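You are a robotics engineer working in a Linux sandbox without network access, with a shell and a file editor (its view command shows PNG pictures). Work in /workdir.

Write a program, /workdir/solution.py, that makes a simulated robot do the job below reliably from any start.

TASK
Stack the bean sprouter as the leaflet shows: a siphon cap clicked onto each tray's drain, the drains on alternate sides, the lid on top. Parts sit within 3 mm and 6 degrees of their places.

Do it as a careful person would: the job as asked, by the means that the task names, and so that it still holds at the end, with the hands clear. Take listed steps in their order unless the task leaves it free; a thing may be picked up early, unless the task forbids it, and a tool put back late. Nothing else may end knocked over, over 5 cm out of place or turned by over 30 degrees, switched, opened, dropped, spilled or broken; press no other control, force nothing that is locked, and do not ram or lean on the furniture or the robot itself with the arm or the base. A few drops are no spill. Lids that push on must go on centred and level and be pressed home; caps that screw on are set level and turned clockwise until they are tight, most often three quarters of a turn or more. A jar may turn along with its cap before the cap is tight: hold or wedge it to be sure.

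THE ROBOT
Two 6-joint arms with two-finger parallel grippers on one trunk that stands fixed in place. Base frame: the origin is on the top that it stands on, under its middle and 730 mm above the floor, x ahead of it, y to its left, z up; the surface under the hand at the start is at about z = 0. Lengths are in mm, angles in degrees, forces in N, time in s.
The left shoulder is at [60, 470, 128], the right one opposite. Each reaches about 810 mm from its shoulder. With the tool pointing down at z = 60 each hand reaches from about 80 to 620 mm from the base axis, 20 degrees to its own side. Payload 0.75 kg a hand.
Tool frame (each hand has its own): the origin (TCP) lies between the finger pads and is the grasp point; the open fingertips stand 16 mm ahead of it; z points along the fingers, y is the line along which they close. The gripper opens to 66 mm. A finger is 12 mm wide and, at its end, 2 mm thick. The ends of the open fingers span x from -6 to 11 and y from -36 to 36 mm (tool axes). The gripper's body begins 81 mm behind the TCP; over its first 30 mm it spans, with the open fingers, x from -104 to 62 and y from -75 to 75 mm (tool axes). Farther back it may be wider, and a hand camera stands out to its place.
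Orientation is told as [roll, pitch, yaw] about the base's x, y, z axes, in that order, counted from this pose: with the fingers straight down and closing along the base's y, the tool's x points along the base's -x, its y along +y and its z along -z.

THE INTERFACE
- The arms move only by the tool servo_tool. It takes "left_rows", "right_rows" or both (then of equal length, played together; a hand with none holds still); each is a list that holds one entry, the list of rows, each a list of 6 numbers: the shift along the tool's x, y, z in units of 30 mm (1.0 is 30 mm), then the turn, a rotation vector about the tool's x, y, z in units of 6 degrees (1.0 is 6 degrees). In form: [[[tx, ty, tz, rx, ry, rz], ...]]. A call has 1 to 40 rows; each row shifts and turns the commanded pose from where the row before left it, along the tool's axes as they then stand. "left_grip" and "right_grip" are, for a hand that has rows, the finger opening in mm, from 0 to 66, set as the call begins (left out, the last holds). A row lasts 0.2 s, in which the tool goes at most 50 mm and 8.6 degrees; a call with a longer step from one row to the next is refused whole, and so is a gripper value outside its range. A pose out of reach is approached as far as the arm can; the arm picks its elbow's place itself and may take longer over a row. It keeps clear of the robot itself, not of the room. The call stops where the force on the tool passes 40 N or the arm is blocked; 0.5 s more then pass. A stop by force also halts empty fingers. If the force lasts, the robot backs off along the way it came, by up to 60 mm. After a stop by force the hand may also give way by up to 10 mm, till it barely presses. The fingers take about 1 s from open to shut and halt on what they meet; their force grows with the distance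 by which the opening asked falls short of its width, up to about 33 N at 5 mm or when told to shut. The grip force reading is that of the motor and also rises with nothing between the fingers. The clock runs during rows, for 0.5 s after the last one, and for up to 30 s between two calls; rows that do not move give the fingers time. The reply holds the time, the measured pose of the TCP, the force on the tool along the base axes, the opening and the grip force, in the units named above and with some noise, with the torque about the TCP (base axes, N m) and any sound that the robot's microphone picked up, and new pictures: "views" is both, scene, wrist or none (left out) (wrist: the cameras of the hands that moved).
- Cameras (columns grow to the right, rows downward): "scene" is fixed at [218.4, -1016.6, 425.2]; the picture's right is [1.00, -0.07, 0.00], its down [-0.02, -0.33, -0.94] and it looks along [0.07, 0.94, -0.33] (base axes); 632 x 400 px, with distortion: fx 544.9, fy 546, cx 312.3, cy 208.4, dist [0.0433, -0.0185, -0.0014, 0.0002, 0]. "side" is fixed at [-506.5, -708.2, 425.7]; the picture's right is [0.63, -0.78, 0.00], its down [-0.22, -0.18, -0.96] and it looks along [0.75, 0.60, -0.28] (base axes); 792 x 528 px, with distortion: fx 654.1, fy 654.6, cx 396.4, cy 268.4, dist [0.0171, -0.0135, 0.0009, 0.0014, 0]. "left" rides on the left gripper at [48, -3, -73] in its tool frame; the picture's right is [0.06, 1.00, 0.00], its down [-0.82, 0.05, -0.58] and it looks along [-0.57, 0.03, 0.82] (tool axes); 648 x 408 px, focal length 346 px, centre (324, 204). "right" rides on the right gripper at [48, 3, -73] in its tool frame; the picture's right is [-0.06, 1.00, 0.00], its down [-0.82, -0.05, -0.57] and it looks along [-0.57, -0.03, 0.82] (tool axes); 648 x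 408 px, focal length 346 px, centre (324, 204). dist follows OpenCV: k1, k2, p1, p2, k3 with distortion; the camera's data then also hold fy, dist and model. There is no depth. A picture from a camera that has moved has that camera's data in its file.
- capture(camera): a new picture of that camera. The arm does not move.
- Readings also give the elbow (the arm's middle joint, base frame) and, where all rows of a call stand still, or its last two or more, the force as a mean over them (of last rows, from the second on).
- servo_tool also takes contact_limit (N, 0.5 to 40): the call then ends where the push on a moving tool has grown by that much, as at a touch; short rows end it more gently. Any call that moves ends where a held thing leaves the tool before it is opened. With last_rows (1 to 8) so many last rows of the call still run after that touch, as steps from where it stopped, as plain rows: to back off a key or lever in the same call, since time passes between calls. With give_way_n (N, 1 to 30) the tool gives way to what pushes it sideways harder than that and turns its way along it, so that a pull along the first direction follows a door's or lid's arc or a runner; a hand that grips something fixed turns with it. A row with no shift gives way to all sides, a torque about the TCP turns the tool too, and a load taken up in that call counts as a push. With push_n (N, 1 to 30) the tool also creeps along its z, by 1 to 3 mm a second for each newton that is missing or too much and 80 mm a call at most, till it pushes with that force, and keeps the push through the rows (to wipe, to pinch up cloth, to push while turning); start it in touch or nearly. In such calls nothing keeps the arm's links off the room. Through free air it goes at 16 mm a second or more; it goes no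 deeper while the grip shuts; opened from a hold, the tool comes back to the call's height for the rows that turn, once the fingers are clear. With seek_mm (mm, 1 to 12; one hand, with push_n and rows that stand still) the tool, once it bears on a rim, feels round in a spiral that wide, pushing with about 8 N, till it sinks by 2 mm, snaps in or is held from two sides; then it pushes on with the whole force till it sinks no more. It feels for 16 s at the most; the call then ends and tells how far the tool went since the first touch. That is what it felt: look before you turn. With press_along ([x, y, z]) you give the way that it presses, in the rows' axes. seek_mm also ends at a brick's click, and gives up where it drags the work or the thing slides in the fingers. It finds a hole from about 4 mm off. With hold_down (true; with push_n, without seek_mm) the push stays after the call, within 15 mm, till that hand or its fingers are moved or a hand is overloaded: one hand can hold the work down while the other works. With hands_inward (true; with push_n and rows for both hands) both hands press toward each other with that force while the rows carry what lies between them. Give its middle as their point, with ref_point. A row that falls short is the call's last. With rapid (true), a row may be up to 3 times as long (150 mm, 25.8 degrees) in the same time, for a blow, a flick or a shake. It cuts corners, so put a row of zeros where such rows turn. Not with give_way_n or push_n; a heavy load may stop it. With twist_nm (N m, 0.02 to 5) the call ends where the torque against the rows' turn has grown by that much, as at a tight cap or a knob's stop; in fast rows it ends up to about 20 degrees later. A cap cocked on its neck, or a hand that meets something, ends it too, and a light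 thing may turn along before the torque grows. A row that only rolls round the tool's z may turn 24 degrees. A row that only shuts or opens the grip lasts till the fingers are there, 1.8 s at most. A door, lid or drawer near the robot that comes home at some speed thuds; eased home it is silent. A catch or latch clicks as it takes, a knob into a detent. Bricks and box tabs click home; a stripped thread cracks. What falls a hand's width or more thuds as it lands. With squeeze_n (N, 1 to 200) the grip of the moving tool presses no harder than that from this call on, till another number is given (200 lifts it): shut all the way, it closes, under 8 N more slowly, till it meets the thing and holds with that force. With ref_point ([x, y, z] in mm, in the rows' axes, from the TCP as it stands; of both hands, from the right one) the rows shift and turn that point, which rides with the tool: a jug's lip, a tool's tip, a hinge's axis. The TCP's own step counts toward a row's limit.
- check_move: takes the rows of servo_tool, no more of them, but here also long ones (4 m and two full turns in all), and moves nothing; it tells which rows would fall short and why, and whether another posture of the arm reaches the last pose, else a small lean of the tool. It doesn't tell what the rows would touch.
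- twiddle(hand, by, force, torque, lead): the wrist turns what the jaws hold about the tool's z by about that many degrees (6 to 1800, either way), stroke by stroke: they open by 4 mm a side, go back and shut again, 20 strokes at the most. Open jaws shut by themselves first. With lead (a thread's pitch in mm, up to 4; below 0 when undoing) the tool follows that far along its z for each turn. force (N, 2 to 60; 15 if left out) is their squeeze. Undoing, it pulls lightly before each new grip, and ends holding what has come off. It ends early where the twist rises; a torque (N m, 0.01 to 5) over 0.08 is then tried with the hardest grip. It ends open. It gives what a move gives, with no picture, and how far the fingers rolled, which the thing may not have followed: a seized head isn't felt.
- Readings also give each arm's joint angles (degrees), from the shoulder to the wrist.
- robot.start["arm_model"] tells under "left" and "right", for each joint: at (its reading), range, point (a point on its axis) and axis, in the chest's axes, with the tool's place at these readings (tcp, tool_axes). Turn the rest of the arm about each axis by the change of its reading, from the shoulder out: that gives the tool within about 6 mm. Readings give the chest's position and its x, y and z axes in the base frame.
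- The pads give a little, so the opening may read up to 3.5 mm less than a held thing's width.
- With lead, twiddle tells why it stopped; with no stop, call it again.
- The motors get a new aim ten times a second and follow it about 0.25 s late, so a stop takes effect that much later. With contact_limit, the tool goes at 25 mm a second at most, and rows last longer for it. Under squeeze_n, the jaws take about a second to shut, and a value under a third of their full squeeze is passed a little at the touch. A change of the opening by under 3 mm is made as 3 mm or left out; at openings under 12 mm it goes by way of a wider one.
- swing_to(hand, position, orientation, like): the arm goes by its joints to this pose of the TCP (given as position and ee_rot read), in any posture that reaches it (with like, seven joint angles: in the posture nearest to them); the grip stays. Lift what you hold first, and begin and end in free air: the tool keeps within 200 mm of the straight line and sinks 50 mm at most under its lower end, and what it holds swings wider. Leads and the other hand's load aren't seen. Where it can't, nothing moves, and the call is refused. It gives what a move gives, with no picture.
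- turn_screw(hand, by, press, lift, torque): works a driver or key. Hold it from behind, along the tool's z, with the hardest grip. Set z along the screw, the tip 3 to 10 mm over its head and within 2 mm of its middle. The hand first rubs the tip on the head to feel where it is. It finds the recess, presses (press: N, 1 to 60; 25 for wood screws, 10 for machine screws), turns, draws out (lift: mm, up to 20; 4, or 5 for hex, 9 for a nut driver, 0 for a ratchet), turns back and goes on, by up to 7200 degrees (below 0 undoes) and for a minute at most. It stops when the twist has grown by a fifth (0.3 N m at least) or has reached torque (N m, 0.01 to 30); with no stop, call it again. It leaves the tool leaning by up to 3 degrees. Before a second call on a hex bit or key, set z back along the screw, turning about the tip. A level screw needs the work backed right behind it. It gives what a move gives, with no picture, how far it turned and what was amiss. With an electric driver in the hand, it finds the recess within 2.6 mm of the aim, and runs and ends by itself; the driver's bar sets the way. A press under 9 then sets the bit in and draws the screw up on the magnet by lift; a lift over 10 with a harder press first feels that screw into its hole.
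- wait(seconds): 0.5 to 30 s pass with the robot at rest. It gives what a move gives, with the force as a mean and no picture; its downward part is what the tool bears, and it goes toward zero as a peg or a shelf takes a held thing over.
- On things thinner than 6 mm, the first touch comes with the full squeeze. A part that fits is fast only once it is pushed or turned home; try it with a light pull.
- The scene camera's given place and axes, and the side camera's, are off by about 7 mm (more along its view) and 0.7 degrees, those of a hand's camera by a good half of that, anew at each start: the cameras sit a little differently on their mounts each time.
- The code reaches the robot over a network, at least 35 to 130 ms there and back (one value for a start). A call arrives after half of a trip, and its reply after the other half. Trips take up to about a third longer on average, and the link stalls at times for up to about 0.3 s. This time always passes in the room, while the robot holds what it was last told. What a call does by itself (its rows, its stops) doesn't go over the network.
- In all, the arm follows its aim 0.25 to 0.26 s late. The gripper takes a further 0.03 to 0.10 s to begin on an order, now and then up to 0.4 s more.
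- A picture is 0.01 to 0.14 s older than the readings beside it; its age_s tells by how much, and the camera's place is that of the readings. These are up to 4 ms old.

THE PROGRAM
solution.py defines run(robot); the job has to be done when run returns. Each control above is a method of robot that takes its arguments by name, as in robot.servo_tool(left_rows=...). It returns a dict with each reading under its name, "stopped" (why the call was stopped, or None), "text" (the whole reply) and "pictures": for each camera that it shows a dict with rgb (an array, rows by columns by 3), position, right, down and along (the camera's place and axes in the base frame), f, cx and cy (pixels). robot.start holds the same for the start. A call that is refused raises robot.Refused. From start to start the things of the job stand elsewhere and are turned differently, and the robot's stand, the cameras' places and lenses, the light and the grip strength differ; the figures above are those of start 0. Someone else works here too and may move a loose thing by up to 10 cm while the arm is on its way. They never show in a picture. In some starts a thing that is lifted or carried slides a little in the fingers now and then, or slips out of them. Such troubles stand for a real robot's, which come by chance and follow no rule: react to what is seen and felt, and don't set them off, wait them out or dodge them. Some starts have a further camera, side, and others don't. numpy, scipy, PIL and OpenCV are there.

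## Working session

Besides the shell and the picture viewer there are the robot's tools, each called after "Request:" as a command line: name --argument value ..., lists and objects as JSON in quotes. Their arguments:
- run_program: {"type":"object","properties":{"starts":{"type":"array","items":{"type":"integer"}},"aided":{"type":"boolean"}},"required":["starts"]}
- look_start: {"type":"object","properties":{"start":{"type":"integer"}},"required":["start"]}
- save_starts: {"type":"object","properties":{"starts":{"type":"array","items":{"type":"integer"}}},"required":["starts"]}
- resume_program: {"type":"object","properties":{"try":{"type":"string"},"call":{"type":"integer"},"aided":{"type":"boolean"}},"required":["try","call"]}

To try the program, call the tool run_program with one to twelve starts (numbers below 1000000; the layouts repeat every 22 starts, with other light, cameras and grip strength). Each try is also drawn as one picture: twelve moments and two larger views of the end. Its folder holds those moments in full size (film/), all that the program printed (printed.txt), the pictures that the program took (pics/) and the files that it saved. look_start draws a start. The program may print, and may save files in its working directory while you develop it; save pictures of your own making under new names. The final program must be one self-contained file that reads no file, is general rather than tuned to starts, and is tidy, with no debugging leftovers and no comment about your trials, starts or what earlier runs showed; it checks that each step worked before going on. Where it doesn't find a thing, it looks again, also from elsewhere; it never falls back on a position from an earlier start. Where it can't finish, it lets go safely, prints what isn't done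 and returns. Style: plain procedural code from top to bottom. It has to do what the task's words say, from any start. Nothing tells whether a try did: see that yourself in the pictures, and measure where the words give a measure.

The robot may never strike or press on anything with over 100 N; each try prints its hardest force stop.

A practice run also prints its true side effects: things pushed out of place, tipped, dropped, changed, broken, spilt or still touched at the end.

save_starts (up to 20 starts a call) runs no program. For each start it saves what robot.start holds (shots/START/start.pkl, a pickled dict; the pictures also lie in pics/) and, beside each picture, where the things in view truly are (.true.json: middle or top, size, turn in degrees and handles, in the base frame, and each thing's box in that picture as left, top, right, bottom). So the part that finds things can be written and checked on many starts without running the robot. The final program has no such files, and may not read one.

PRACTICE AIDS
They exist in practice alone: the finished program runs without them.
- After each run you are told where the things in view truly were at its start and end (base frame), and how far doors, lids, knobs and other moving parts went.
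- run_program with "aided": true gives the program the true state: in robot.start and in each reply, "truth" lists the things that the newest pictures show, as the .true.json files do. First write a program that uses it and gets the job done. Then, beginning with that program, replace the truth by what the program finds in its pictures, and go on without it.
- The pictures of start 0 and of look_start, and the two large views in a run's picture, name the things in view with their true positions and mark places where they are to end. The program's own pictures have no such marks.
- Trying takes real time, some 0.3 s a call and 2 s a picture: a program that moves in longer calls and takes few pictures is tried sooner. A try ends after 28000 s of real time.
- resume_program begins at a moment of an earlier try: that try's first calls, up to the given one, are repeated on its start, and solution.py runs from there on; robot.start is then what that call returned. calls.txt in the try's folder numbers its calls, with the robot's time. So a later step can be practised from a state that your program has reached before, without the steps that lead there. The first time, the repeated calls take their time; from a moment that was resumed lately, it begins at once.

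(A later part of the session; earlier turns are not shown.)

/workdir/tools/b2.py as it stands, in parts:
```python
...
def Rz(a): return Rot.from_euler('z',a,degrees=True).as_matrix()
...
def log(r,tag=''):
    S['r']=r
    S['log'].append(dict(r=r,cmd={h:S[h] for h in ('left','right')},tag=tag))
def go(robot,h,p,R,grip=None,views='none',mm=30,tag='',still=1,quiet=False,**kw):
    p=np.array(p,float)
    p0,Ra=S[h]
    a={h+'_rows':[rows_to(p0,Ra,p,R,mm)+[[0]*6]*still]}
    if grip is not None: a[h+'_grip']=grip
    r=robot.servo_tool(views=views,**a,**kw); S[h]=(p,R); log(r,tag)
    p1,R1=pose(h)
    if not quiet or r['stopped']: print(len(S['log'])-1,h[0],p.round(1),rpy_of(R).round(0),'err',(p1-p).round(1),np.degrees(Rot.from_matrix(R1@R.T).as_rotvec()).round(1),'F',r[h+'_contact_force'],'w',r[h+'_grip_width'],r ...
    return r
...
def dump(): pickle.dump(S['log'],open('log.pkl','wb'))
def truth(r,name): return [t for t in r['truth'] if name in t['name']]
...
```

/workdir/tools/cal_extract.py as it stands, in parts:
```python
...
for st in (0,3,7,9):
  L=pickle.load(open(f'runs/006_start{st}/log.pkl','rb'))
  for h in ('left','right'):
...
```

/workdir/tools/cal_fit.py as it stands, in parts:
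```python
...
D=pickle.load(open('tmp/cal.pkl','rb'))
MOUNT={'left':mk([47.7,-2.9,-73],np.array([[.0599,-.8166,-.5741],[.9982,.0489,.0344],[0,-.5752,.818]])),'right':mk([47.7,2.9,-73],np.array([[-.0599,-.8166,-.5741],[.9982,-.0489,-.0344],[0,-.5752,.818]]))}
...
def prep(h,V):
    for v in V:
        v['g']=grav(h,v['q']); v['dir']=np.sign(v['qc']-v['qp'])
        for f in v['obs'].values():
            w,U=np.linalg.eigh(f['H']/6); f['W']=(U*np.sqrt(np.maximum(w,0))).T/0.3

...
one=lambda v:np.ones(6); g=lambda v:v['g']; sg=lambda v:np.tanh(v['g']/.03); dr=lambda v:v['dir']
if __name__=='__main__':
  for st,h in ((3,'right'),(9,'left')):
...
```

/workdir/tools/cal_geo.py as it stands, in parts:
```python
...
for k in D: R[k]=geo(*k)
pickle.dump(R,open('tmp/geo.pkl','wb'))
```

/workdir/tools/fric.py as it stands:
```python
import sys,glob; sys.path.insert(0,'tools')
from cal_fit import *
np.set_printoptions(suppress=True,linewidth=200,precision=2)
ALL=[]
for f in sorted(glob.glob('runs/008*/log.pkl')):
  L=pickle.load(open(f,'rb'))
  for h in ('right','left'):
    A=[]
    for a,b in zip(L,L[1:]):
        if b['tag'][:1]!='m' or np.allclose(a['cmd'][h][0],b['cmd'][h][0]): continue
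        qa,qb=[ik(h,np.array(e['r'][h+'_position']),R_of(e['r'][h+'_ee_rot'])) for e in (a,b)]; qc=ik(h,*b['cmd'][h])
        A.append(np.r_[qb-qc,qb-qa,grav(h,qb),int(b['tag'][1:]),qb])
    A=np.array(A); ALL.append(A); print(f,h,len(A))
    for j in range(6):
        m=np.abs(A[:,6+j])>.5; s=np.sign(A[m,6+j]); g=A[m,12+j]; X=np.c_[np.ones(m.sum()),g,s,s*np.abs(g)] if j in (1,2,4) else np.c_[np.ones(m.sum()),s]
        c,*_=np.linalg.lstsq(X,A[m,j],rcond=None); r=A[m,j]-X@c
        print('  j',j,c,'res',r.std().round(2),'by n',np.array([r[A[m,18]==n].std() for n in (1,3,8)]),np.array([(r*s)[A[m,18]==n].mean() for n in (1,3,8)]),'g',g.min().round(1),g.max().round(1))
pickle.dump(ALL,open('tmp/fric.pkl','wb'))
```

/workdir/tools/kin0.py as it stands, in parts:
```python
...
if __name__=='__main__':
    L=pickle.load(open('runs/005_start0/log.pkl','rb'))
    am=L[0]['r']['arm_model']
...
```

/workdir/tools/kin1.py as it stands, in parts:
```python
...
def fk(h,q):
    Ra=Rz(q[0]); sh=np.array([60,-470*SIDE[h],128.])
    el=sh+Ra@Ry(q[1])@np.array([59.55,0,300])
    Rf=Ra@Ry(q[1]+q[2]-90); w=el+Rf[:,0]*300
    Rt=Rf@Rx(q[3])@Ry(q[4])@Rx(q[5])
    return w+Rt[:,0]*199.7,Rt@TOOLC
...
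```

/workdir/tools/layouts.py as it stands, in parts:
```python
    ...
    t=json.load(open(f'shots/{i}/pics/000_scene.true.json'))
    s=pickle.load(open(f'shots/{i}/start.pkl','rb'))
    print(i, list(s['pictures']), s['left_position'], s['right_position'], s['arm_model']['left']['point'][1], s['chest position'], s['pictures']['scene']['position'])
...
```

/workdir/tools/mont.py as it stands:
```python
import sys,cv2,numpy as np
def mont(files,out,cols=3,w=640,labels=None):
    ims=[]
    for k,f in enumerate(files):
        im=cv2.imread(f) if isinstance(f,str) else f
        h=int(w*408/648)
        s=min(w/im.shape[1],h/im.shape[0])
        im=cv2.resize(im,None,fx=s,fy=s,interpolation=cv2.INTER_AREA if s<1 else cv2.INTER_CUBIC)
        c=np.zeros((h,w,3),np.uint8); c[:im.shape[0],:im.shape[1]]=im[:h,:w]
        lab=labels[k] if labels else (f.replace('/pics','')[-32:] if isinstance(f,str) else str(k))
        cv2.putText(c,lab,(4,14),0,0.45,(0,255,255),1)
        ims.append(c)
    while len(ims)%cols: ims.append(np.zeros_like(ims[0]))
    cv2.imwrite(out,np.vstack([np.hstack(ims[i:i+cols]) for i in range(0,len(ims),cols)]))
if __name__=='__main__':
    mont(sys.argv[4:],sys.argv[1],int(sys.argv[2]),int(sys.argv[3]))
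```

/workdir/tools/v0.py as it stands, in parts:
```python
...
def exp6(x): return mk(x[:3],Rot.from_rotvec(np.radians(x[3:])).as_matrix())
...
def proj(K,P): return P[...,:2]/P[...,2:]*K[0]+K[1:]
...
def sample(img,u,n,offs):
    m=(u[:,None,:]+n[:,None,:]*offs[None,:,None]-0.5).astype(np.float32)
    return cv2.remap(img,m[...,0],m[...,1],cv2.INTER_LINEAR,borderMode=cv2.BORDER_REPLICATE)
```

Request:
run_program --starts '[4,9]' --aided true

```text
start 4: the program ran to its end; ended at 599 s after 290 calls; force stops 0; side effects: none; picture: runs/008_start4/film.png
truly, at the start (base frame, mm): sprouter drip dish middle [250.0, 29.0, 23.0], turned -26.0 degrees; green sprouting tray middle [194.0, 204.0, 23.0], turned 7.0 degrees; yellow sprouting tray middle [267.0, 413.0, 23.0], turned 31.0 degrees; orange sprouting tray middle [231.0, -148.0, 23.0], turned 88.0 degrees; vented sprouter lid middle [382.0, -409.0, 15.0], turned 125.0 degrees; siphon cap middle [332.0, -126.0, 9.0], turned 145.0 degrees; siphon cap middle [148.0, -150.0, 9.0], turned -126.0 degrees; siphon cap middle [135.0, -87.0, 9.0], turned 15.0 degrees; leaflet middle [533.0, 106.0, 133.0], turned -79.0 degrees; peg rack middle [278.0, -278.0, 9.0], turned -90.0 degrees
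truly, at the end (base frame, mm): sprouter drip dish middle [250.0, 29.0, 23.0], turned -26.0 degrees; green sprouting tray middle [194.0, 204.0, 23.0], turned 7.0 degrees; yellow sprouting tray middle [267.0, 413.0, 23.0], turned 31.0 degrees; orange sprouting tray middle [251.0, -171.0, 23.0], turned 89.0 degrees; vented sprouter lid middle [382.0, -409.0, 15.0], turned 125.0 degrees; siphon cap middle [332.0, -126.0, 9.0], turned 145.0 degrees; siphon cap middle [148.0, -150.0, 9.0], turned -126.0 degrees; siphon cap middle [135.0, -87.0, 9.0], turned 15.0 degrees; peg rack middle [278.0, -278.0, 9.0], turned -90.0 degrees; red plug middle [245.0, -670.0, 8.0], turned -90.0 degrees; red lead middle [124.0, -710.0, 3.0]

start 9: the program ran to its end; ended at 632 s after 294 calls; force stops 0; side effects: none; picture: runs/008_start9/film.png
truly, at the start (base frame, mm): sprouter drip dish middle [267.0, -23.0, 23.0], turned 7.0 degrees; green sprouting tray middle [327.0, 175.0, 23.0], turned 108.0 degrees; yellow sprouting tray middle [253.0, 388.0, 23.0], turned -28.0 degrees; orange sprouting tray middle [259.0, -180.0, 23.0], turned -1.0 degrees; vented sprouter lid middle [297.0, -446.0, 15.0], turned 119.0 degrees; siphon cap middle [179.0, -373.0, 9.0], turned -170.0 degrees; siphon cap middle [384.0, -218.0, 9.0], turned -85.0 degrees; siphon cap middle [400.0, -281.0, 9.0], turned 115.0 degrees; leaflet middle [547.0, -21.0, 133.0], turned -97.0 degrees; peg rack middle [278.0, -278.0, 9.0], turned -90.0 degrees
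truly, at the end (base frame, mm): sprouter drip dish middle [267.0, -23.0, 23.0], turned 7.0 degrees; green sprouting tray middle [327.0, 175.0, 23.0], turned 108.0 degrees; yellow sprouting tray middle [253.0, 388.0, 23.0], turned -28.0 degrees; orange sprouting tray middle [259.0, -180.0, 23.0], turned -1.0 degrees; vented sprouter lid middle [297.0, -446.0, 15.0], turned 119.0 degrees; siphon cap middle [179.0, -373.0, 9.0], turned -170.0 degrees; siphon cap middle [384.0, -218.0, 9.0], turned -85.0 degrees; siphon cap middle [400.0, -281.0, 9.0], turned 115.0 degrees; peg rack middle [278.0, -278.0, 9.0], turned -90.0 degrees; red plug middle [245.0, -670.0, 8.0], turned -90.0 degrees; red lead middle [124.0, -710.0, 3.0]; red plug middle [245.0, -750.0, 8.0], turned -90.0 degrees
```

```bash
cd /workdir; python3 tools/fric.py
```

```text
runs/008_start4/log.pkl right 126
  j 0 [-0.1  -0.19] res 0.17 by n [0.15 0.19 0.15] [-0.01 -0.02  0.04] g 0.0 0.0
  j 1 [-0.89  0.24 -0.5  -0.08] res 0.19 by n [0.22 0.2  0.13] [-0.03  0.01  0.01] g 2.9 7.2
  j 2 [-2.73  0.73  0.63 -0.29] res 0.47 by n [0.4  0.47 0.52] [ 0.13 -0.01 -0.09] g 2.7 3.6
  j 3 [ 0.25 -0.16] res 0.26 by n [0.28 0.23 0.27] [ 0.03  0.02 -0.04] g -0.5 0.5
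  j 4 [ 0.27 -0.24 -0.28  0.17] res 0.3 by n [0.31 0.24 0.33] [ 0.04 -0.06  0.04] g -0.4 0.3
  j 5 [-0.05 -0.13] res 0.34 by n [0.34 0.39 0.22] [ 0.06 -0.02 -0.04] g -0.0 0.0
runs/008_start4/log.pkl left 126
  j 0 [-0.23 -0.15] res 0.24 by n [0.31 0.19 0.22] [-0.04 -0.02  0.06] g 0.0 0.0
  j 1 [-1.08  0.2  -0.71 -0.05] res 0.26 by n [0.28 0.25 0.23] [-0.05  0.05  0.  ] g 2.4 8.6
  j 2 [ 0.88 -0.15 -1.05  0.2 ] res 0.35 by n [0.27 0.35 0.41] [-0.03 -0.04  0.07] g 2.9 3.5
  j 3 [ 0.08 -0.18] res 0.39 by n [0.33 0.48 0.32] [-0.12  0.09  0.04] g -0.1 0.6
  j 4 [-0.17  0.54 -0.2  -0.28] res 0.31 by n [0.21 0.34 0.33] [ 0.05 -0.03 -0.02] g -0.4 0.1
  j 5 [ 0.01 -0.11] res 0.41 by n [0.46 0.44 0.3 ] [ 0.   -0.04  0.04] g -0.0 0.0
runs/008_start9/log.pkl right 126
  j 0 [ 0.03 -0.16] res 0.14 by n [0.11 0.13 0.17] [-0.02  0.    0.01] g 0.0 0.0
  j 1 [-0.33  0.16 -0.54 -0.1 ] res 0.18 by n [0.19 0.16 0.18] [-0.05  0.02  0.03] g 2.2 7.0
  j 2 [-0.03  0.04 -0.81  0.15] res 0.2 by n [0.23 0.22 0.16] [-0.02 -0.01  0.02] g 2.5 3.6
  j 3 [-0.01 -0.15] res 0.26 by n [0.23 0.27 0.26] [-0.    0.04 -0.03] g -0.5 0.5
  j 4 [ 0.02  0.03 -0.24 -0.15] res 0.22 by n [0.29 0.21 0.17] [-0.02  0.02 -0.  ] g -0.4 0.3
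  j 5 [-0.05 -0.19] res 0.27 by n [0.27 0.19 0.32] [-0.01 -0.03  0.03] g -0.0 0.0
runs/008_start9/log.pkl left 126
  j 0 [ 0.18 -0.16] res 0.31 by n [0.33 0.28 0.32] [ 0.01  0.05 -0.05] g 0.0 0.0
  j 1 [-0.91  0.16 -0.51 -0.08] res 0.2 by n [0.25 0.16 0.18] [-0.06  0.02  0.03] g 2.6 7.5
  j 2 [ 1.3  -0.38 -0.92  0.15] res 0.31 by n [0.31 0.31 0.3 ] [-0.14  0.    0.12] g 3.0 3.5
  j 3 [-0.18 -0.18] res 0.46 by n [0.59 0.37 0.44] [-0.12 -0.03  0.1 ] g -0.6 0.3
  j 4 [-0.08 -0.08 -0.25 -0.24] res 0.27 by n [0.3  0.28 0.23] [ 0.09 -0.1   0.02] g -0.3 0.2
  j 5 [ 0.23 -0.14] res 0.43 by n [0.47 0.4  0.41] [ 0.01 -0.07  0.04] g -0.0 0.0
```

```bash
cd /workdir; cat > tmp/t.py <<'E'
import sys; sys.path.insert(0,'tools')
from cal_fit import *
np.set_printoptions(suppress=True,linewidth=200,precision=2)
ALL=pickle.load(open('tmp/fric.pkl','rb'))
img=np.full((900,1400,3),255,np.uint8)
for ia,(A,h) in enumerate(zip(ALL,['right','left']*2)):
    s=np.sign(A[:,6:12]); g=A[:,12:18]
    r=A[:,:6]+s*(np.array([.17,.55,.35,.17,.25,.15])+np.abs(g)*[0,.08,0,0,0,0])
    print('within-group sd',np.array([r[i:i+9].std(0,ddof=1) for i in range(0,126,9)]).mean(0),'diff sd',np.diff(r.reshape(14,9,6),axis=1).std((0,1))/1.414)
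    C=np.array([np.r_[(a:=fk(h,q))[0]-(b:=fk(h,q-e))[0],np.degrees(Rot.from_matrix(a[1]@b[1].T).as_rotvec())] for q,e in zip(A[:,19:25],r)])
    print('   cart',np.array([C[i:i+9].std(0,ddof=1) for i in range(0,126,9)]).mean(0),np.diff(C.reshape(14,9,6),axis=1).std((0,1))/1.414)
    if ia in (0,3):
      for j in range(6):
        y0=75+150*j; x0=700*(ia>0); cv2.line(img,(x0,y0),(x0+650,y0),(180,180,180),1)
        cv2.polylines(img,[np.c_[x0+np.arange(126)*5,y0-r[:,j]*50].astype(np.int32)],False,(200,0,0),1)
        for k in range(14): cv2.line(img,(x0+k*45-2,y0-60),(x0+k*45-2,y0+60),(220,220,220),1)
cv2.imwrite('tmp/a.png',img)
E
python3 tmp/t.py
```

```text
within-group sd [0.15 0.45 0.28 0.19 0.23 0.22] diff sd [0.16 0.52 0.31 0.21 0.23 0.22]
   cart [1.08 1.13 2.75 0.37 0.36 0.19] [1.13 1.27 3.26 0.42 0.43 0.2 ]
within-group sd [0.16 0.45 0.3  0.17 0.24 0.21] diff sd [0.17 0.46 0.34 0.18 0.26 0.21]
   cart [1.09 1.   3.12 0.37 0.29 0.2 ] [1.14 0.92 3.59 0.4  0.32 0.22]
within-group sd [0.14 0.37 0.26 0.16 0.22 0.19] diff sd [0.15 0.45 0.27 0.16 0.23 0.19]
   cart [0.99 1.04 2.22 0.32 0.3  0.19] [1.02 1.06 2.83 0.4  0.41 0.19]
within-group sd [0.16 0.46 0.27 0.16 0.22 0.21] diff sd [0.15 0.53 0.29 0.18 0.23 0.22]
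   cart [1.   1.05 2.91 0.41 0.31 0.17] [1.03 1.01 3.53 0.49 0.36 0.17]
```

View /workdir/tmp/a.png

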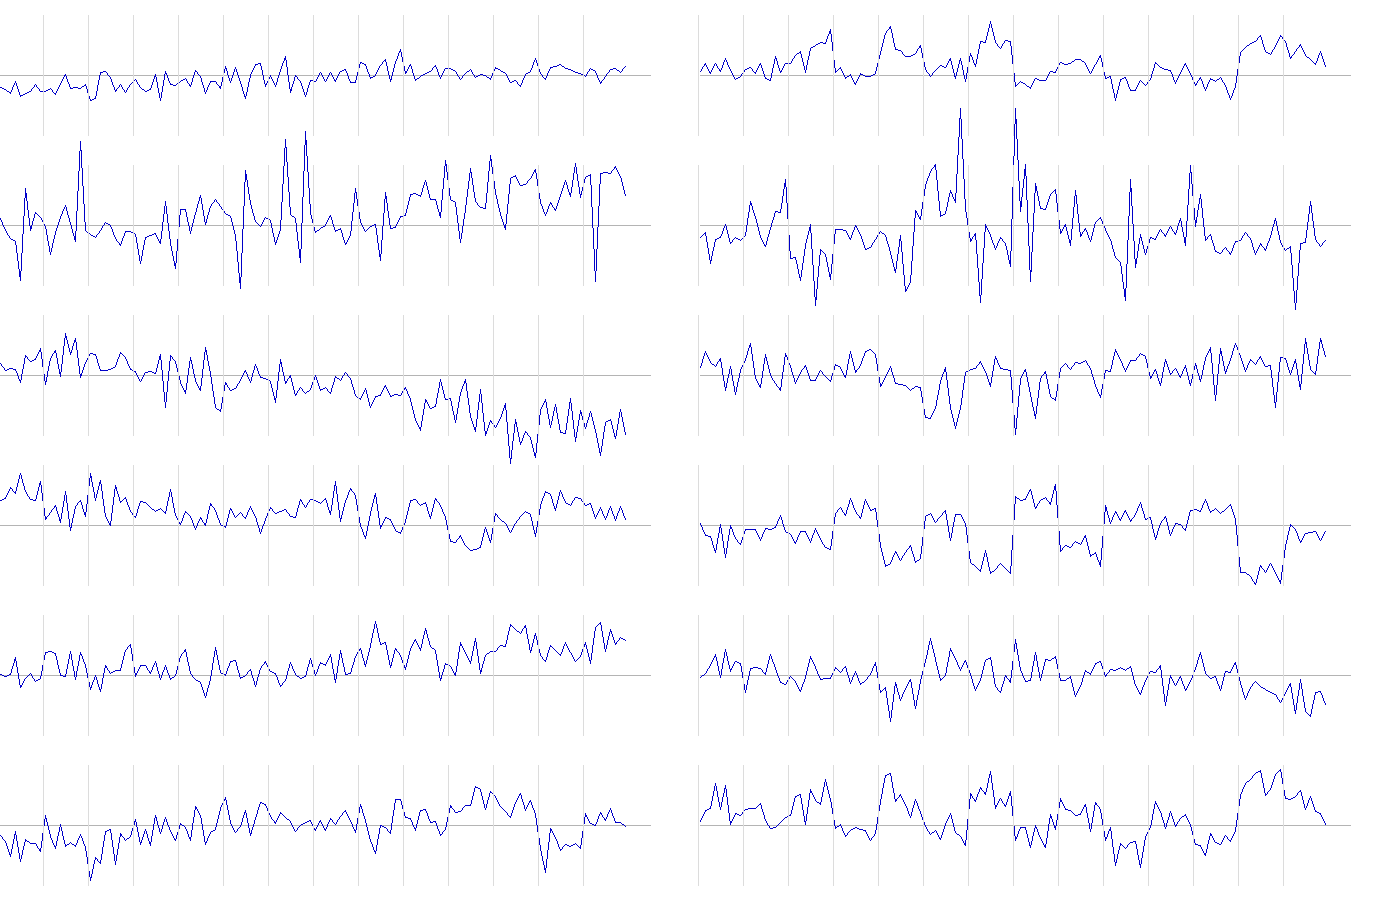

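```bash
cd /workdir
python3 - <<'E'
import cv2,numpy as np
def g(f):
    im=cv2.imread(f); im=(255*(im/255.)**.5).astype(np.uint8)[100:]
    im=cv2.resize(im,None,fx=1.5,fy=1.5,interpolation=cv2.INTER_CUBIC)
    for x in range(0,648,50): cv2.putText(im,str(x),(int(x*1.5),12),0,.4,(0,0,255),1); cv2.line(im,(int(x*1.5),0),(int(x*1.5),500),(0,200,255),1) if x%100==0 else 0
    for y in range(100,408,50): cv2.putText(im,str(y),(0,int((y-100)*1.5)),0,.4,(0,0,255),1); cv2.line(im,(0,int((y-100)*1.5)),(999,int((y-100)*1.5)),(0,200,255),1) if y%100==0 else 0
    return im
p='runs/005_start0/pics/'
a=np.vstack([np.hstack([g(p+'002_right.png'),g(p+'004_right.png')]),np.hstack([g(p+'005_right.png'),g(p+'006_right.png')])])
b=cv2.imread(p+'024_right.png')[190:408,300:500]; b=cv2.resize((255*(b/255.)**.6).astype(np.uint8),None,fx=2,fy=2,interpolation=cv2.INTER_CUBIC)
c=cv2.imread('shots/5/pics/000_scene.png')[0:170,300:500]; c=cv2.resize((255*(c/255.)**.6).astype(np.uint8),(513,436),interpolation=cv2.INTER_CUBIC)
d=cv2.imread('shots/2/pics/000_scene.png')[0:170,330:600]; d=cv2.resize((255*(d/255.)**.6).astype(np.uint8),(692,436),interpolation=cv2.INTER_CUBIC)
row=np.hstack([b,c,d]); row=np.pad(row,((0,0),(0,a.shape[1]-row.shape[1]),(0,0)))
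cv2.imwrite('tmp/a.png',np.vstack([a,row]))
E
```

```text
(no output)
```

View /workdir/tmp/a.png

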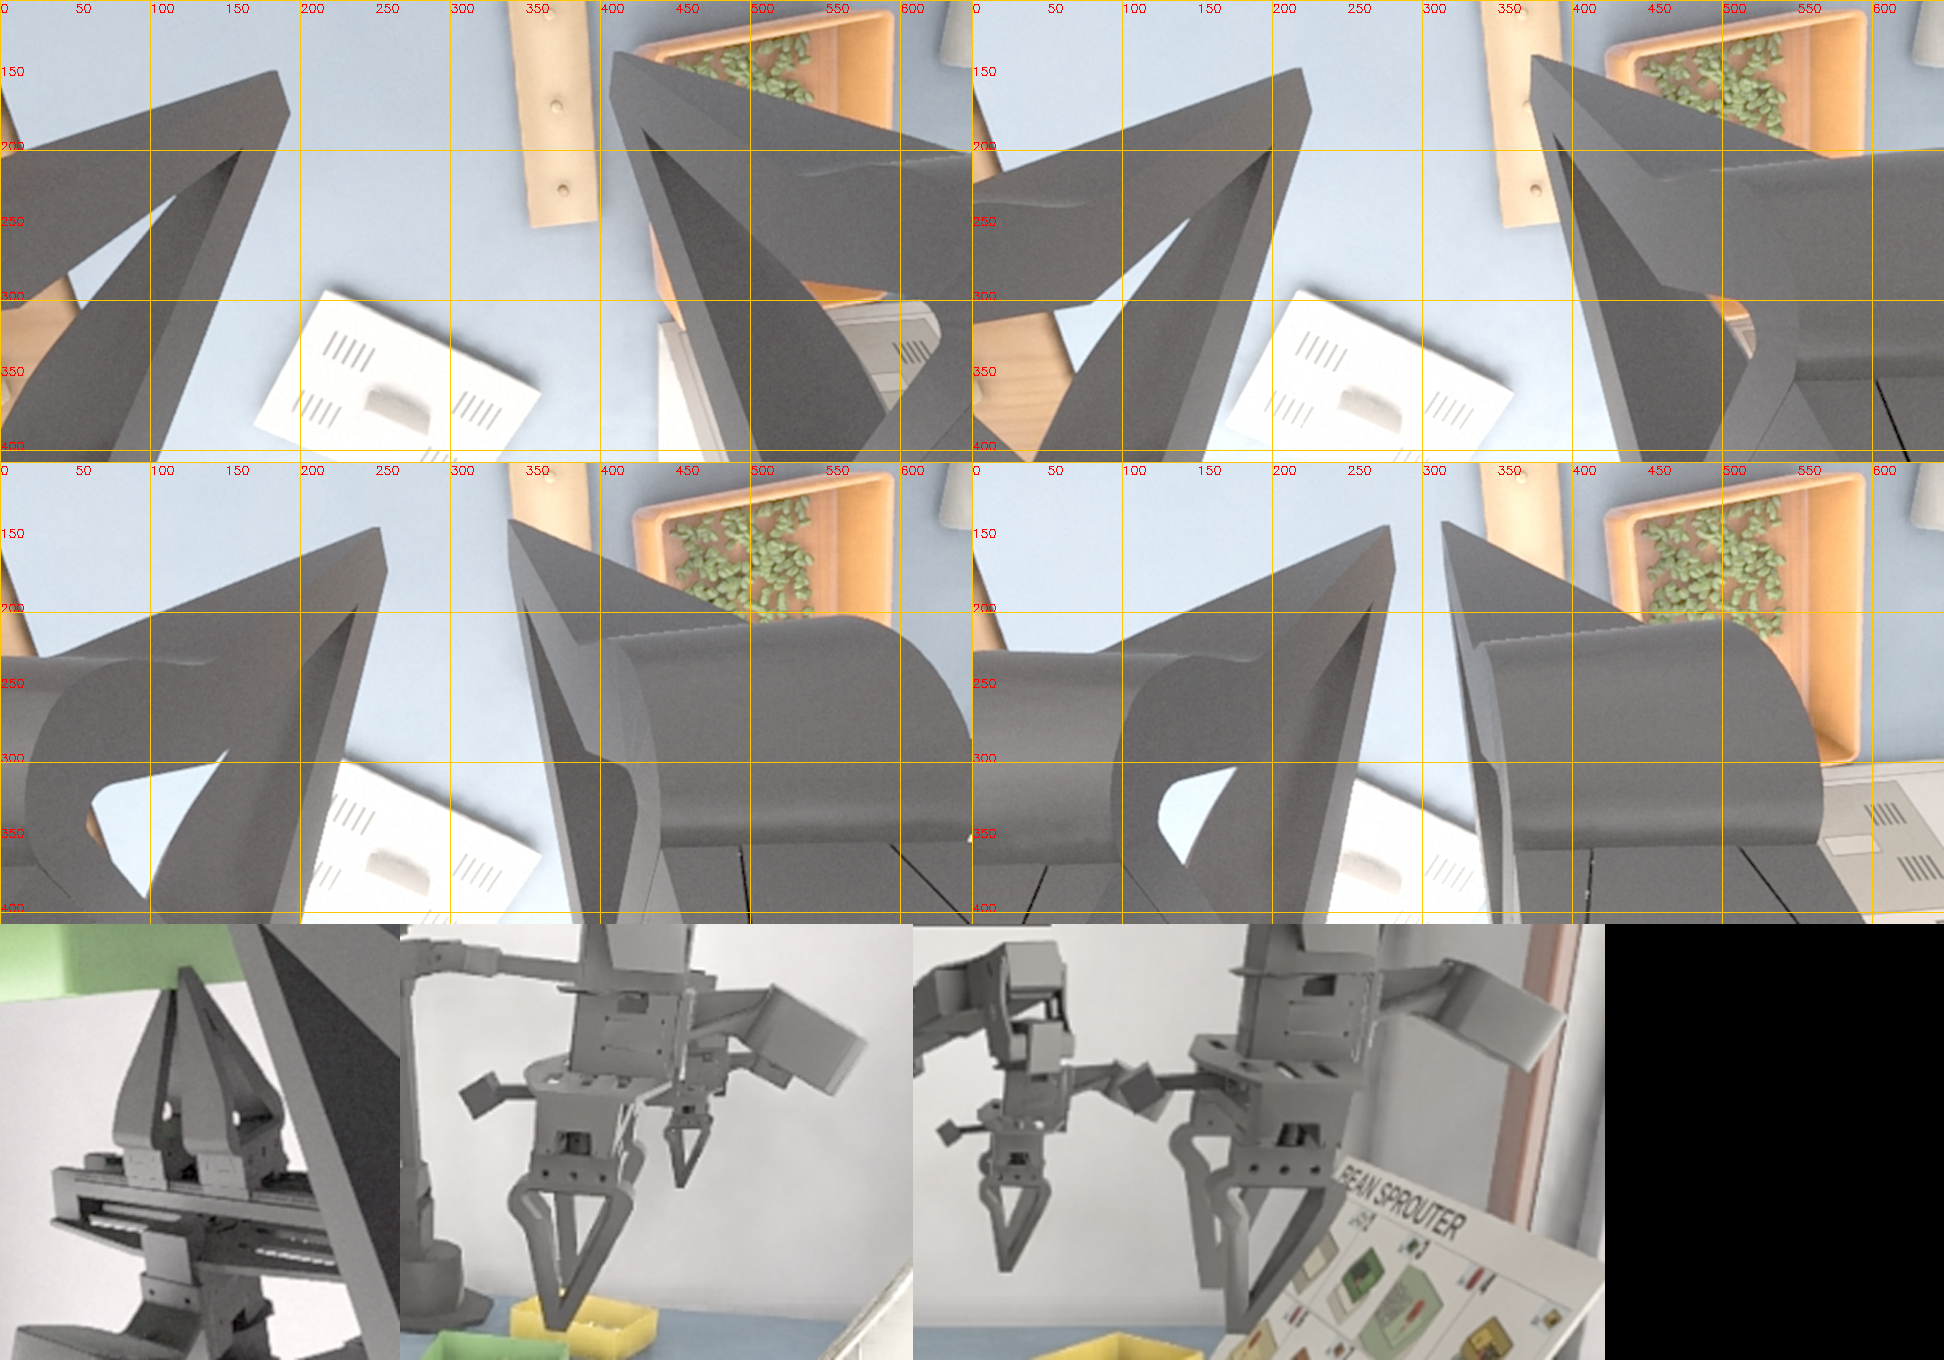

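```bash
cd /workdir; export OMP_NUM_THREADS=1; cat > tools/finger_fit.py <<'E'
import sys; sys.path.insert(0,'tools')
from cal_fit import *
from mont import mont
ims=[] # (group,h,w,img)
for i in range(22):
    r=pickle.load(open(f'shots/{i}/start.pkl','rb'))
    for h in ('left','right'): ims.append(((i,h),h,r[h+'_grip_width'],r['pictures'][h]['rgb']))
L=pickle.load(open('runs/005_start0/log.pkl','rb'))
for k in (2,3,4,5,7,8,9,10,11): 
    r=L[k]['r']
    if 'right' in r['pictures']: ims.append(((0,'right'),'right',r['right_grip_width'],r['pictures']['right']['rgb']))
for k in (13,14): r=L[k]['r']; ims.append(((0,'left'),'left',r['left_grip_width'],r['pictures']['left']['rgb']))
for st in (0,3,7,9):
    L=pickle.load(open(f'runs/006_start{st}/log.pkl','rb'))
    for h in ('left','right'):
        for e in [e for e in L if e['tag']=='cal' and h in e['r']['pictures']][:3]: ims.append(((st,h),h,e['r'][h+'_grip_width'],e['r']['pictures'][h]['rgb']))
groups=sorted(set(i[0] for i in ims))
def pts(G,w):
    xa,xb,zt,xc,yc,xd,yd,ya,y0=G; X=[];Tn=[]
    for s in (-1,1):
        for a,b,t in (((xa,y0,zt),(xb,y0,zt),np.linspace(.15,.85,8)),((xb,y0,zt),(xc,yc,-40),np.linspace(.05,.95,24)),((xd,yd,-20),(xa,ya,zt),np.linspace(.1 if w>40 else .35,.95,20))):
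            a=np.array([a[0],s*(w/2+a[1]),a[2]]); b=np.array([b[0],s*(w/2+b[1]),b[2]]); X.append(a+(b-a)*t[:,None]); Tn.append(np.tile((b-a)*s,(len(t),1)))
    return np.vstack(X),np.vstack(Tn)
def meas(img,T,G,w,rg):
    X,Tn=pts(G,w); u=proj(K,tf(T,X)); d=proj(K,tf(T,X+Tn*.01))-u; d/=np.linalg.norm(d,axis=1,keepdims=True); n=np.c_[-d[:,1],d[:,0]]
    offs=np.arange(-rg-2,rg+2.1,.5); p=np.sqrt(sample(img,u,n,offs).mean(2)); g=(p[:,4:]+p[:,3:-1]-p[:,1:-3]-p[:,:-4]); o=offs[2:-2]
    k=g[:,1:-1].argmax(1)+1; i=np.arange(len(k)); a,b,c=g[i,k-1],g[i,k],g[i,k+1]; e=u+n*(o[k]+.25*(a-c)/np.minimum(a-2*b+c,-1e-6))[:,None]
    ok=(b>1.5)&(b>=a)&(b>=c)&(e[:,0]>3)&(e[:,0]<645)&(e[:,1]<405)
    return ok,e,n
G=np.array([5.3,-4.3,17.5,-27,0,15,14,2,0.]); M={g:np.zeros(6) for g in groups}
from scipy.optimize import least_squares
# start-0 right by hand, to seed the shape
h='right'; P={66:[(184.5,146.5),(192.7,175.7),(409.5,134),(406,162.5)]}
def r0(x):
    T=inv(MOUNT[h]@exp6(np.r_[x[:3],0,0,0])); out=[]
    out+=list((proj(K,tf(T,np.array([[5.3,-33,17.5],[-4.3,-33,17.5],[5.3,33,17.5],[-4.3,33,17.5]])))-P[66]).ravel())
    def dl(a,b,q):
        u=proj(K,tf(T,np.array([a,b],float))); d=u[1]-u[0]; return (d[0]*(q[1]-u[0][1])-d[1]*(q[0]-u[0][0]))/np.linalg.norm(d)
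    for w,s,q in ((66,-1,(104,408)),(45,-1,(154,408)),(25,-1,(200,408)),(66,1,(510,408)),(45,1,(444,408))): out.append(dl((-4.3,s*w/2,17.5),(x[3],s*w/2,-40),q))
    for w,s,q in ((66,-1,(0,203)),(25,-1,(42,229)),(10,-1,(85,227)),(66,1,(636,201)),(25,1,(495,206)),(10,1,(447,208))): out.append(dl((5.3,s*(w/2+2),17.5),(x[4],s*(w/2+x[5]),-20),q))
    return out
s=least_squares(r0,[0,0,0,-27,15,14]); print(s.x.round(1),np.abs(s.fun).max()); G[[3,5,6]]=s.x[3:]
F=[cv2.GaussianBlur(i[3].astype(np.float32),(0,0),.7) for i in ims]
for rg in (45,30,15,8,4,2,2,2):
    O=[meas(f,inv(MOUNT[h]@exp6(M[g])),G,w,rg) for (g,h,w,_),f in zip(ims,F)]
    def res(G,M): return np.concatenate([((proj(K,tf(inv(MOUNT[h]@exp6(M[g])),pts(G,w)[0]))-e)*n).sum(1)[ok] for (g,h,w,_),(ok,e,n) in zip(ims,O)])
    gi=np.concatenate([np.full(o[0].sum(),groups.index(i[0])) for i,o in zip(ims,O)])
    for it in range(3):
        r=res(G,M); J=np.zeros((len(r),9+6*len(groups)))
        if rg<10:
            for j in range(9): J[:,j]=(res(G+np.eye(9)[j]*1e-3,M)-r)/1e-3
        for j in range(6): J[np.arange(len(r)),9+6*gi+j]=(res(G,{g:M[g]+np.eye(6)[j]*1e-3 for g in M})-r)/1e-3
        sc=rg/4; w=1/(1+(r/sc)**2)**2/sc**2; S_=np.r_[np.full(9,30.),np.tile([4,4,4,.4,.4,.4],len(groups))]; y=np.r_[np.zeros(9),np.concatenate([M[g] for g in groups])]
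        d=-np.linalg.solve(J.T@(J*w[:,None])+np.diag(1/S_**2),J.T@(w*r)+y/S_**2); G=G+d[:9]
        for k,g in enumerate(groups): M[g]=M[g]+d[9+6*k:15+6*k]
    print(rg,G.round(2),np.median(np.abs(r)).round(2))
A=np.array(list(M.values())); print(A.mean(0).round(2),A.std(0).round(2))
print([(g,round(float((np.abs(r[gi==k])<.7).mean()),2)) for k,g in enumerate(groups) if (np.abs(r[gi==k])<.7).mean()<.7])
geo=pickle.load(open('tmp/geo.pkl','rb'))
for g in geo: print(g,M[g].round(2),geo[g][0][12:18].round(2))
pickle.dump(M,open('tmp/mounts.pkl','wb'))
E
time python3 tools/finger_fit.py
```

```text
[ 6.1  1.2 -1.3 -9.6 14.5 13.9] 13.831509412027195
45 [ 5.3  -4.3  17.5  -9.59  0.   14.49 13.86  2.    0.  ] 2.31
30 [ 5.3  -4.3  17.5  -9.59  0.   14.49 13.86  2.    0.  ] 1.44
15 [ 5.3  -4.3  17.5  -9.59  0.   14.49 13.86  2.    0.  ] 1.03
8 [  8.36  -1.29  16.19 -18.04   4.1   15.98  16.72   1.98  -0.02] 0.12
4 [  8.31  -1.46  16.18 -21.58   5.55  15.74  17.4    2.1    0.02] 0.09
2 [  8.32  -1.43  16.02 -21.86   5.68  15.7   17.42   2.13  -0.  ] 0.08
2 [  8.32  -1.43  15.93 -21.84   5.68  15.69  17.38   2.14  -0.01] 0.08
2 [  8.32  -1.43  15.93 -21.83   5.68  15.68  17.39   2.14  -0.01] 0.08
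[-0.75 -0.04 -0.01 -0.02  0.05  0.  ] [2.6  2.12 4.4  0.24 0.44 0.26]
[]
(0, 'left') [-2.39  2.55 -0.88  0.13  0.55  0.07] [-0.6   0.97  1.96  0.    0.13  0.08]
(0, 'right') [ 8.74  0.06 -5.54  0.37 -0.45 -0.2 ] [ 8.36 -0.42 -1.59  0.54 -0.07 -0.1 ]
(3, 'left') [-0.42 -3.61  3.13 -0.13  0.52  0.12] [-0.59 -3.92  7.04  0.26  0.31  0.14]
(3, 'right') [ 0.3  -1.06 -0.45 -0.13 -0.42 -0.05] [ 1.3   0.24 -2.82  0.38  0.    0.04]
(7, 'left') [  2.41  -1.99 -10.03  -0.2    0.09  -0.15] [ 2.93 -2.16 -3.35  0.05 -0.12 -0.09]
(7, 'right') [-0.31 -4.69 -4.54 -0.02 -0.46 -0.04] [ 1.   -4.72 -3.36 -0.37 -0.23 -0.11]
(9, 'left') [-4.1   0.54 -4.94 -0.09  0.18 -0.  ] [-3.51 -0.05 -2.5  -0.08 -0.12 -0.06]
(9, 'right') [-1.46  1.16  6.48 -0.35 -0.45  0.03] [-0.43  0.12  8.7  -0.56 -0.21 -0.18]
real	0m4.224s
user	0m3.560s
sys	0m0.585s
```

```bash
cd /workdir; export OMP_NUM_THREADS=1
cat > tools/overlay.py <<'E'
import sys; sys.path.insert(0,'tools')
from cal_fit import *
from mont import mont
geo=pickle.load(open('tmp/geo.pkl','rb'))
def views(st,h):
    L=pickle.load(open(f'runs/006_start{st}/log.pkl','rb')); V=D[st,h]; prep(h,V); x,pv=geo[st,h]; G=x[27:]
    for i,v in enumerate(V):
        c=x[:12].reshape(2,6); C=mk(*fk(h,v['q']+c[0]+c[1]*v['g']+pv[i]))@MOUNT[h]@exp6(x[12:18])
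        yield v,L[v['i']]['r'],C,K*[1+G[5]/100,1,1]+[0,G[6],G[7]],x[18:27].reshape(3,3)
if __name__=='__main__':
  for st,h in ((0,'left'),(9,'right'),(7,'left'),(3,'right')):
    A=[];b=[];B=[]
    for v,r,C,Kc,ob in views(st,h):
        for k,f in v['obs'].items():
            if f['frac']<.55 or k=='orange': continue
            d=ob[['green','yellow','orange'].index(k)]; T=inv(C)@f['To']@exp6(np.array([d[0],d[1],0,0,0,d[2]])); u=proj(Kc,tf(T,np.array([45,0,17.])))
            if not(20<u[0]<620 and 20<u[1]<390): continue
            im=r['pictures'][h]['rgb'].astype(np.float32); x0,y0=(u-12).astype(int); p=im[y0:y0+24,x0:x0+24]
            s=cv2.GaussianBlur((p.max(2)-p.min(2))/(p.max(2)+5),(0,0),1); m=np.maximum(0,s.min()+.12-s)
            if s.min()>.3 or (m>0).sum()>50: continue
            yy,xx=np.mgrid[:24,:24]; e=np.array([(m*xx).sum(),(m*yy).sum()])/m.sum()+[x0+.5,y0+.5]
            Ti=inv(T); dr=Ti[:3,:3]@np.r_[(e-Kc[1:])/Kc[0],1]; dr/=np.linalg.norm(dr); P=np.eye(3)-np.outer(dr,dr); A.append(P); b.append(P@Ti[:3,3])
    A=np.array(A);b=np.array(b); w=np.ones(len(A))
    for it in range(8): X=np.linalg.solve((A*w[:,None,None]).sum(0),(b*w[:,None]).sum(0)); r=np.linalg.norm(A@X-b,axis=1); w=1/(1+(r/.5)**2)
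    print(st,h,len(A),X.round(2),np.median(r).round(2))
  def box(a,b,z0,z1,c=(0,0)): 
    P=np.array([[a,b],[-a,b],[-a,-b],[a,-b]])+c; return [np.c_[P,np.full(4,z)][[0,1,2,3,0]] for z in (z0,z1)]+[np.array([[*p,z0],[*p,z1]]) for p in P]
  def ring(r,z,c=(0,0)): t=np.linspace(0,6.283,25); return np.c_[c[0]+r*np.cos(t),c[1]+r*np.sin(t),np.full(25,z)]
  MOD={'lid':box(75,55,6,10)+box(25,8,10,30),'rack':box(20,70,0,10)+[ring(3,17,(0,y)) for y in (-45,0,45)],'leaflet':[np.array([[210,96.5,265],[210,-96.5,0],[-210,-96.5,0],[-210,96.5,265.]])],'dish':box(75,55,0,45)}
  best={}
  for st,h in geo:
    for v,r,C,Kc,ob in views(st,h):
        im=r['pictures'][h]['rgb'][...,::-1].copy(); seen={}
        items=[(k,mk(t['centre'][:2]+[0],Rz(t['yaw'])),MOD[k]) for k in MOD for t in truth(r,k)]+[('pole',np.eye(4),[ring(42,0),ring(42,30),ring(30,60)]),('base',mk([60,470,0],np.eye(3)),[ring(105,0),ring(70,20),ring(70,80)]),('base',mk([60,-470,0],np.eye(3)),[ring(105,0),ring(70,20),ring(70,80)])]
        for k,T,ls in items:
            T=inv(C)@T; c=tf(T,np.array([0,-96,0.]) if k=='leaflet' else np.zeros(3)); u=proj(Kc,c)
            for l in ls:
                l=np.vstack([np.linspace(a,b,8) for a,b in zip(l,l[1:])]); P=tf(T,l); P=P[P[:,2]>30]
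                if len(P): cv2.polylines(im,[((proj(Kc,P)-.5)*16).astype(np.int32)],False,(255,0,255),1,cv2.LINE_AA,4)
            if c[2]>0 and 0<u[0]<648 and 0<u[1]<400 and (u[1]<140 or 200<u[0]<430): seen[k]=abs(u[0]-324)*.5+abs(u[1]-120)+c[2]
        for k,s in seen.items(): best.setdefault(k,[]).append((s,im))
  ims=[]
  for k,n in (('lid',1),('rack',1),('leaflet',2),('pole',1),('base',1)): ims+=[b[1] for b in sorted(best[k],key=lambda b:b[0])[:n]]
  mont(ims,'tmp/a.png',3,648)
E
python3 tools/overlay.py
```

```text
0 left 3 [44.55  0.1  22.86] 0.25
9 right 6 [44.52  0.02 25.76] 0.26
7 left 8 [45.72 -0.44 25.24] 0.49
3 right 3 [56.63  2.55 -3.49] 1.19
```

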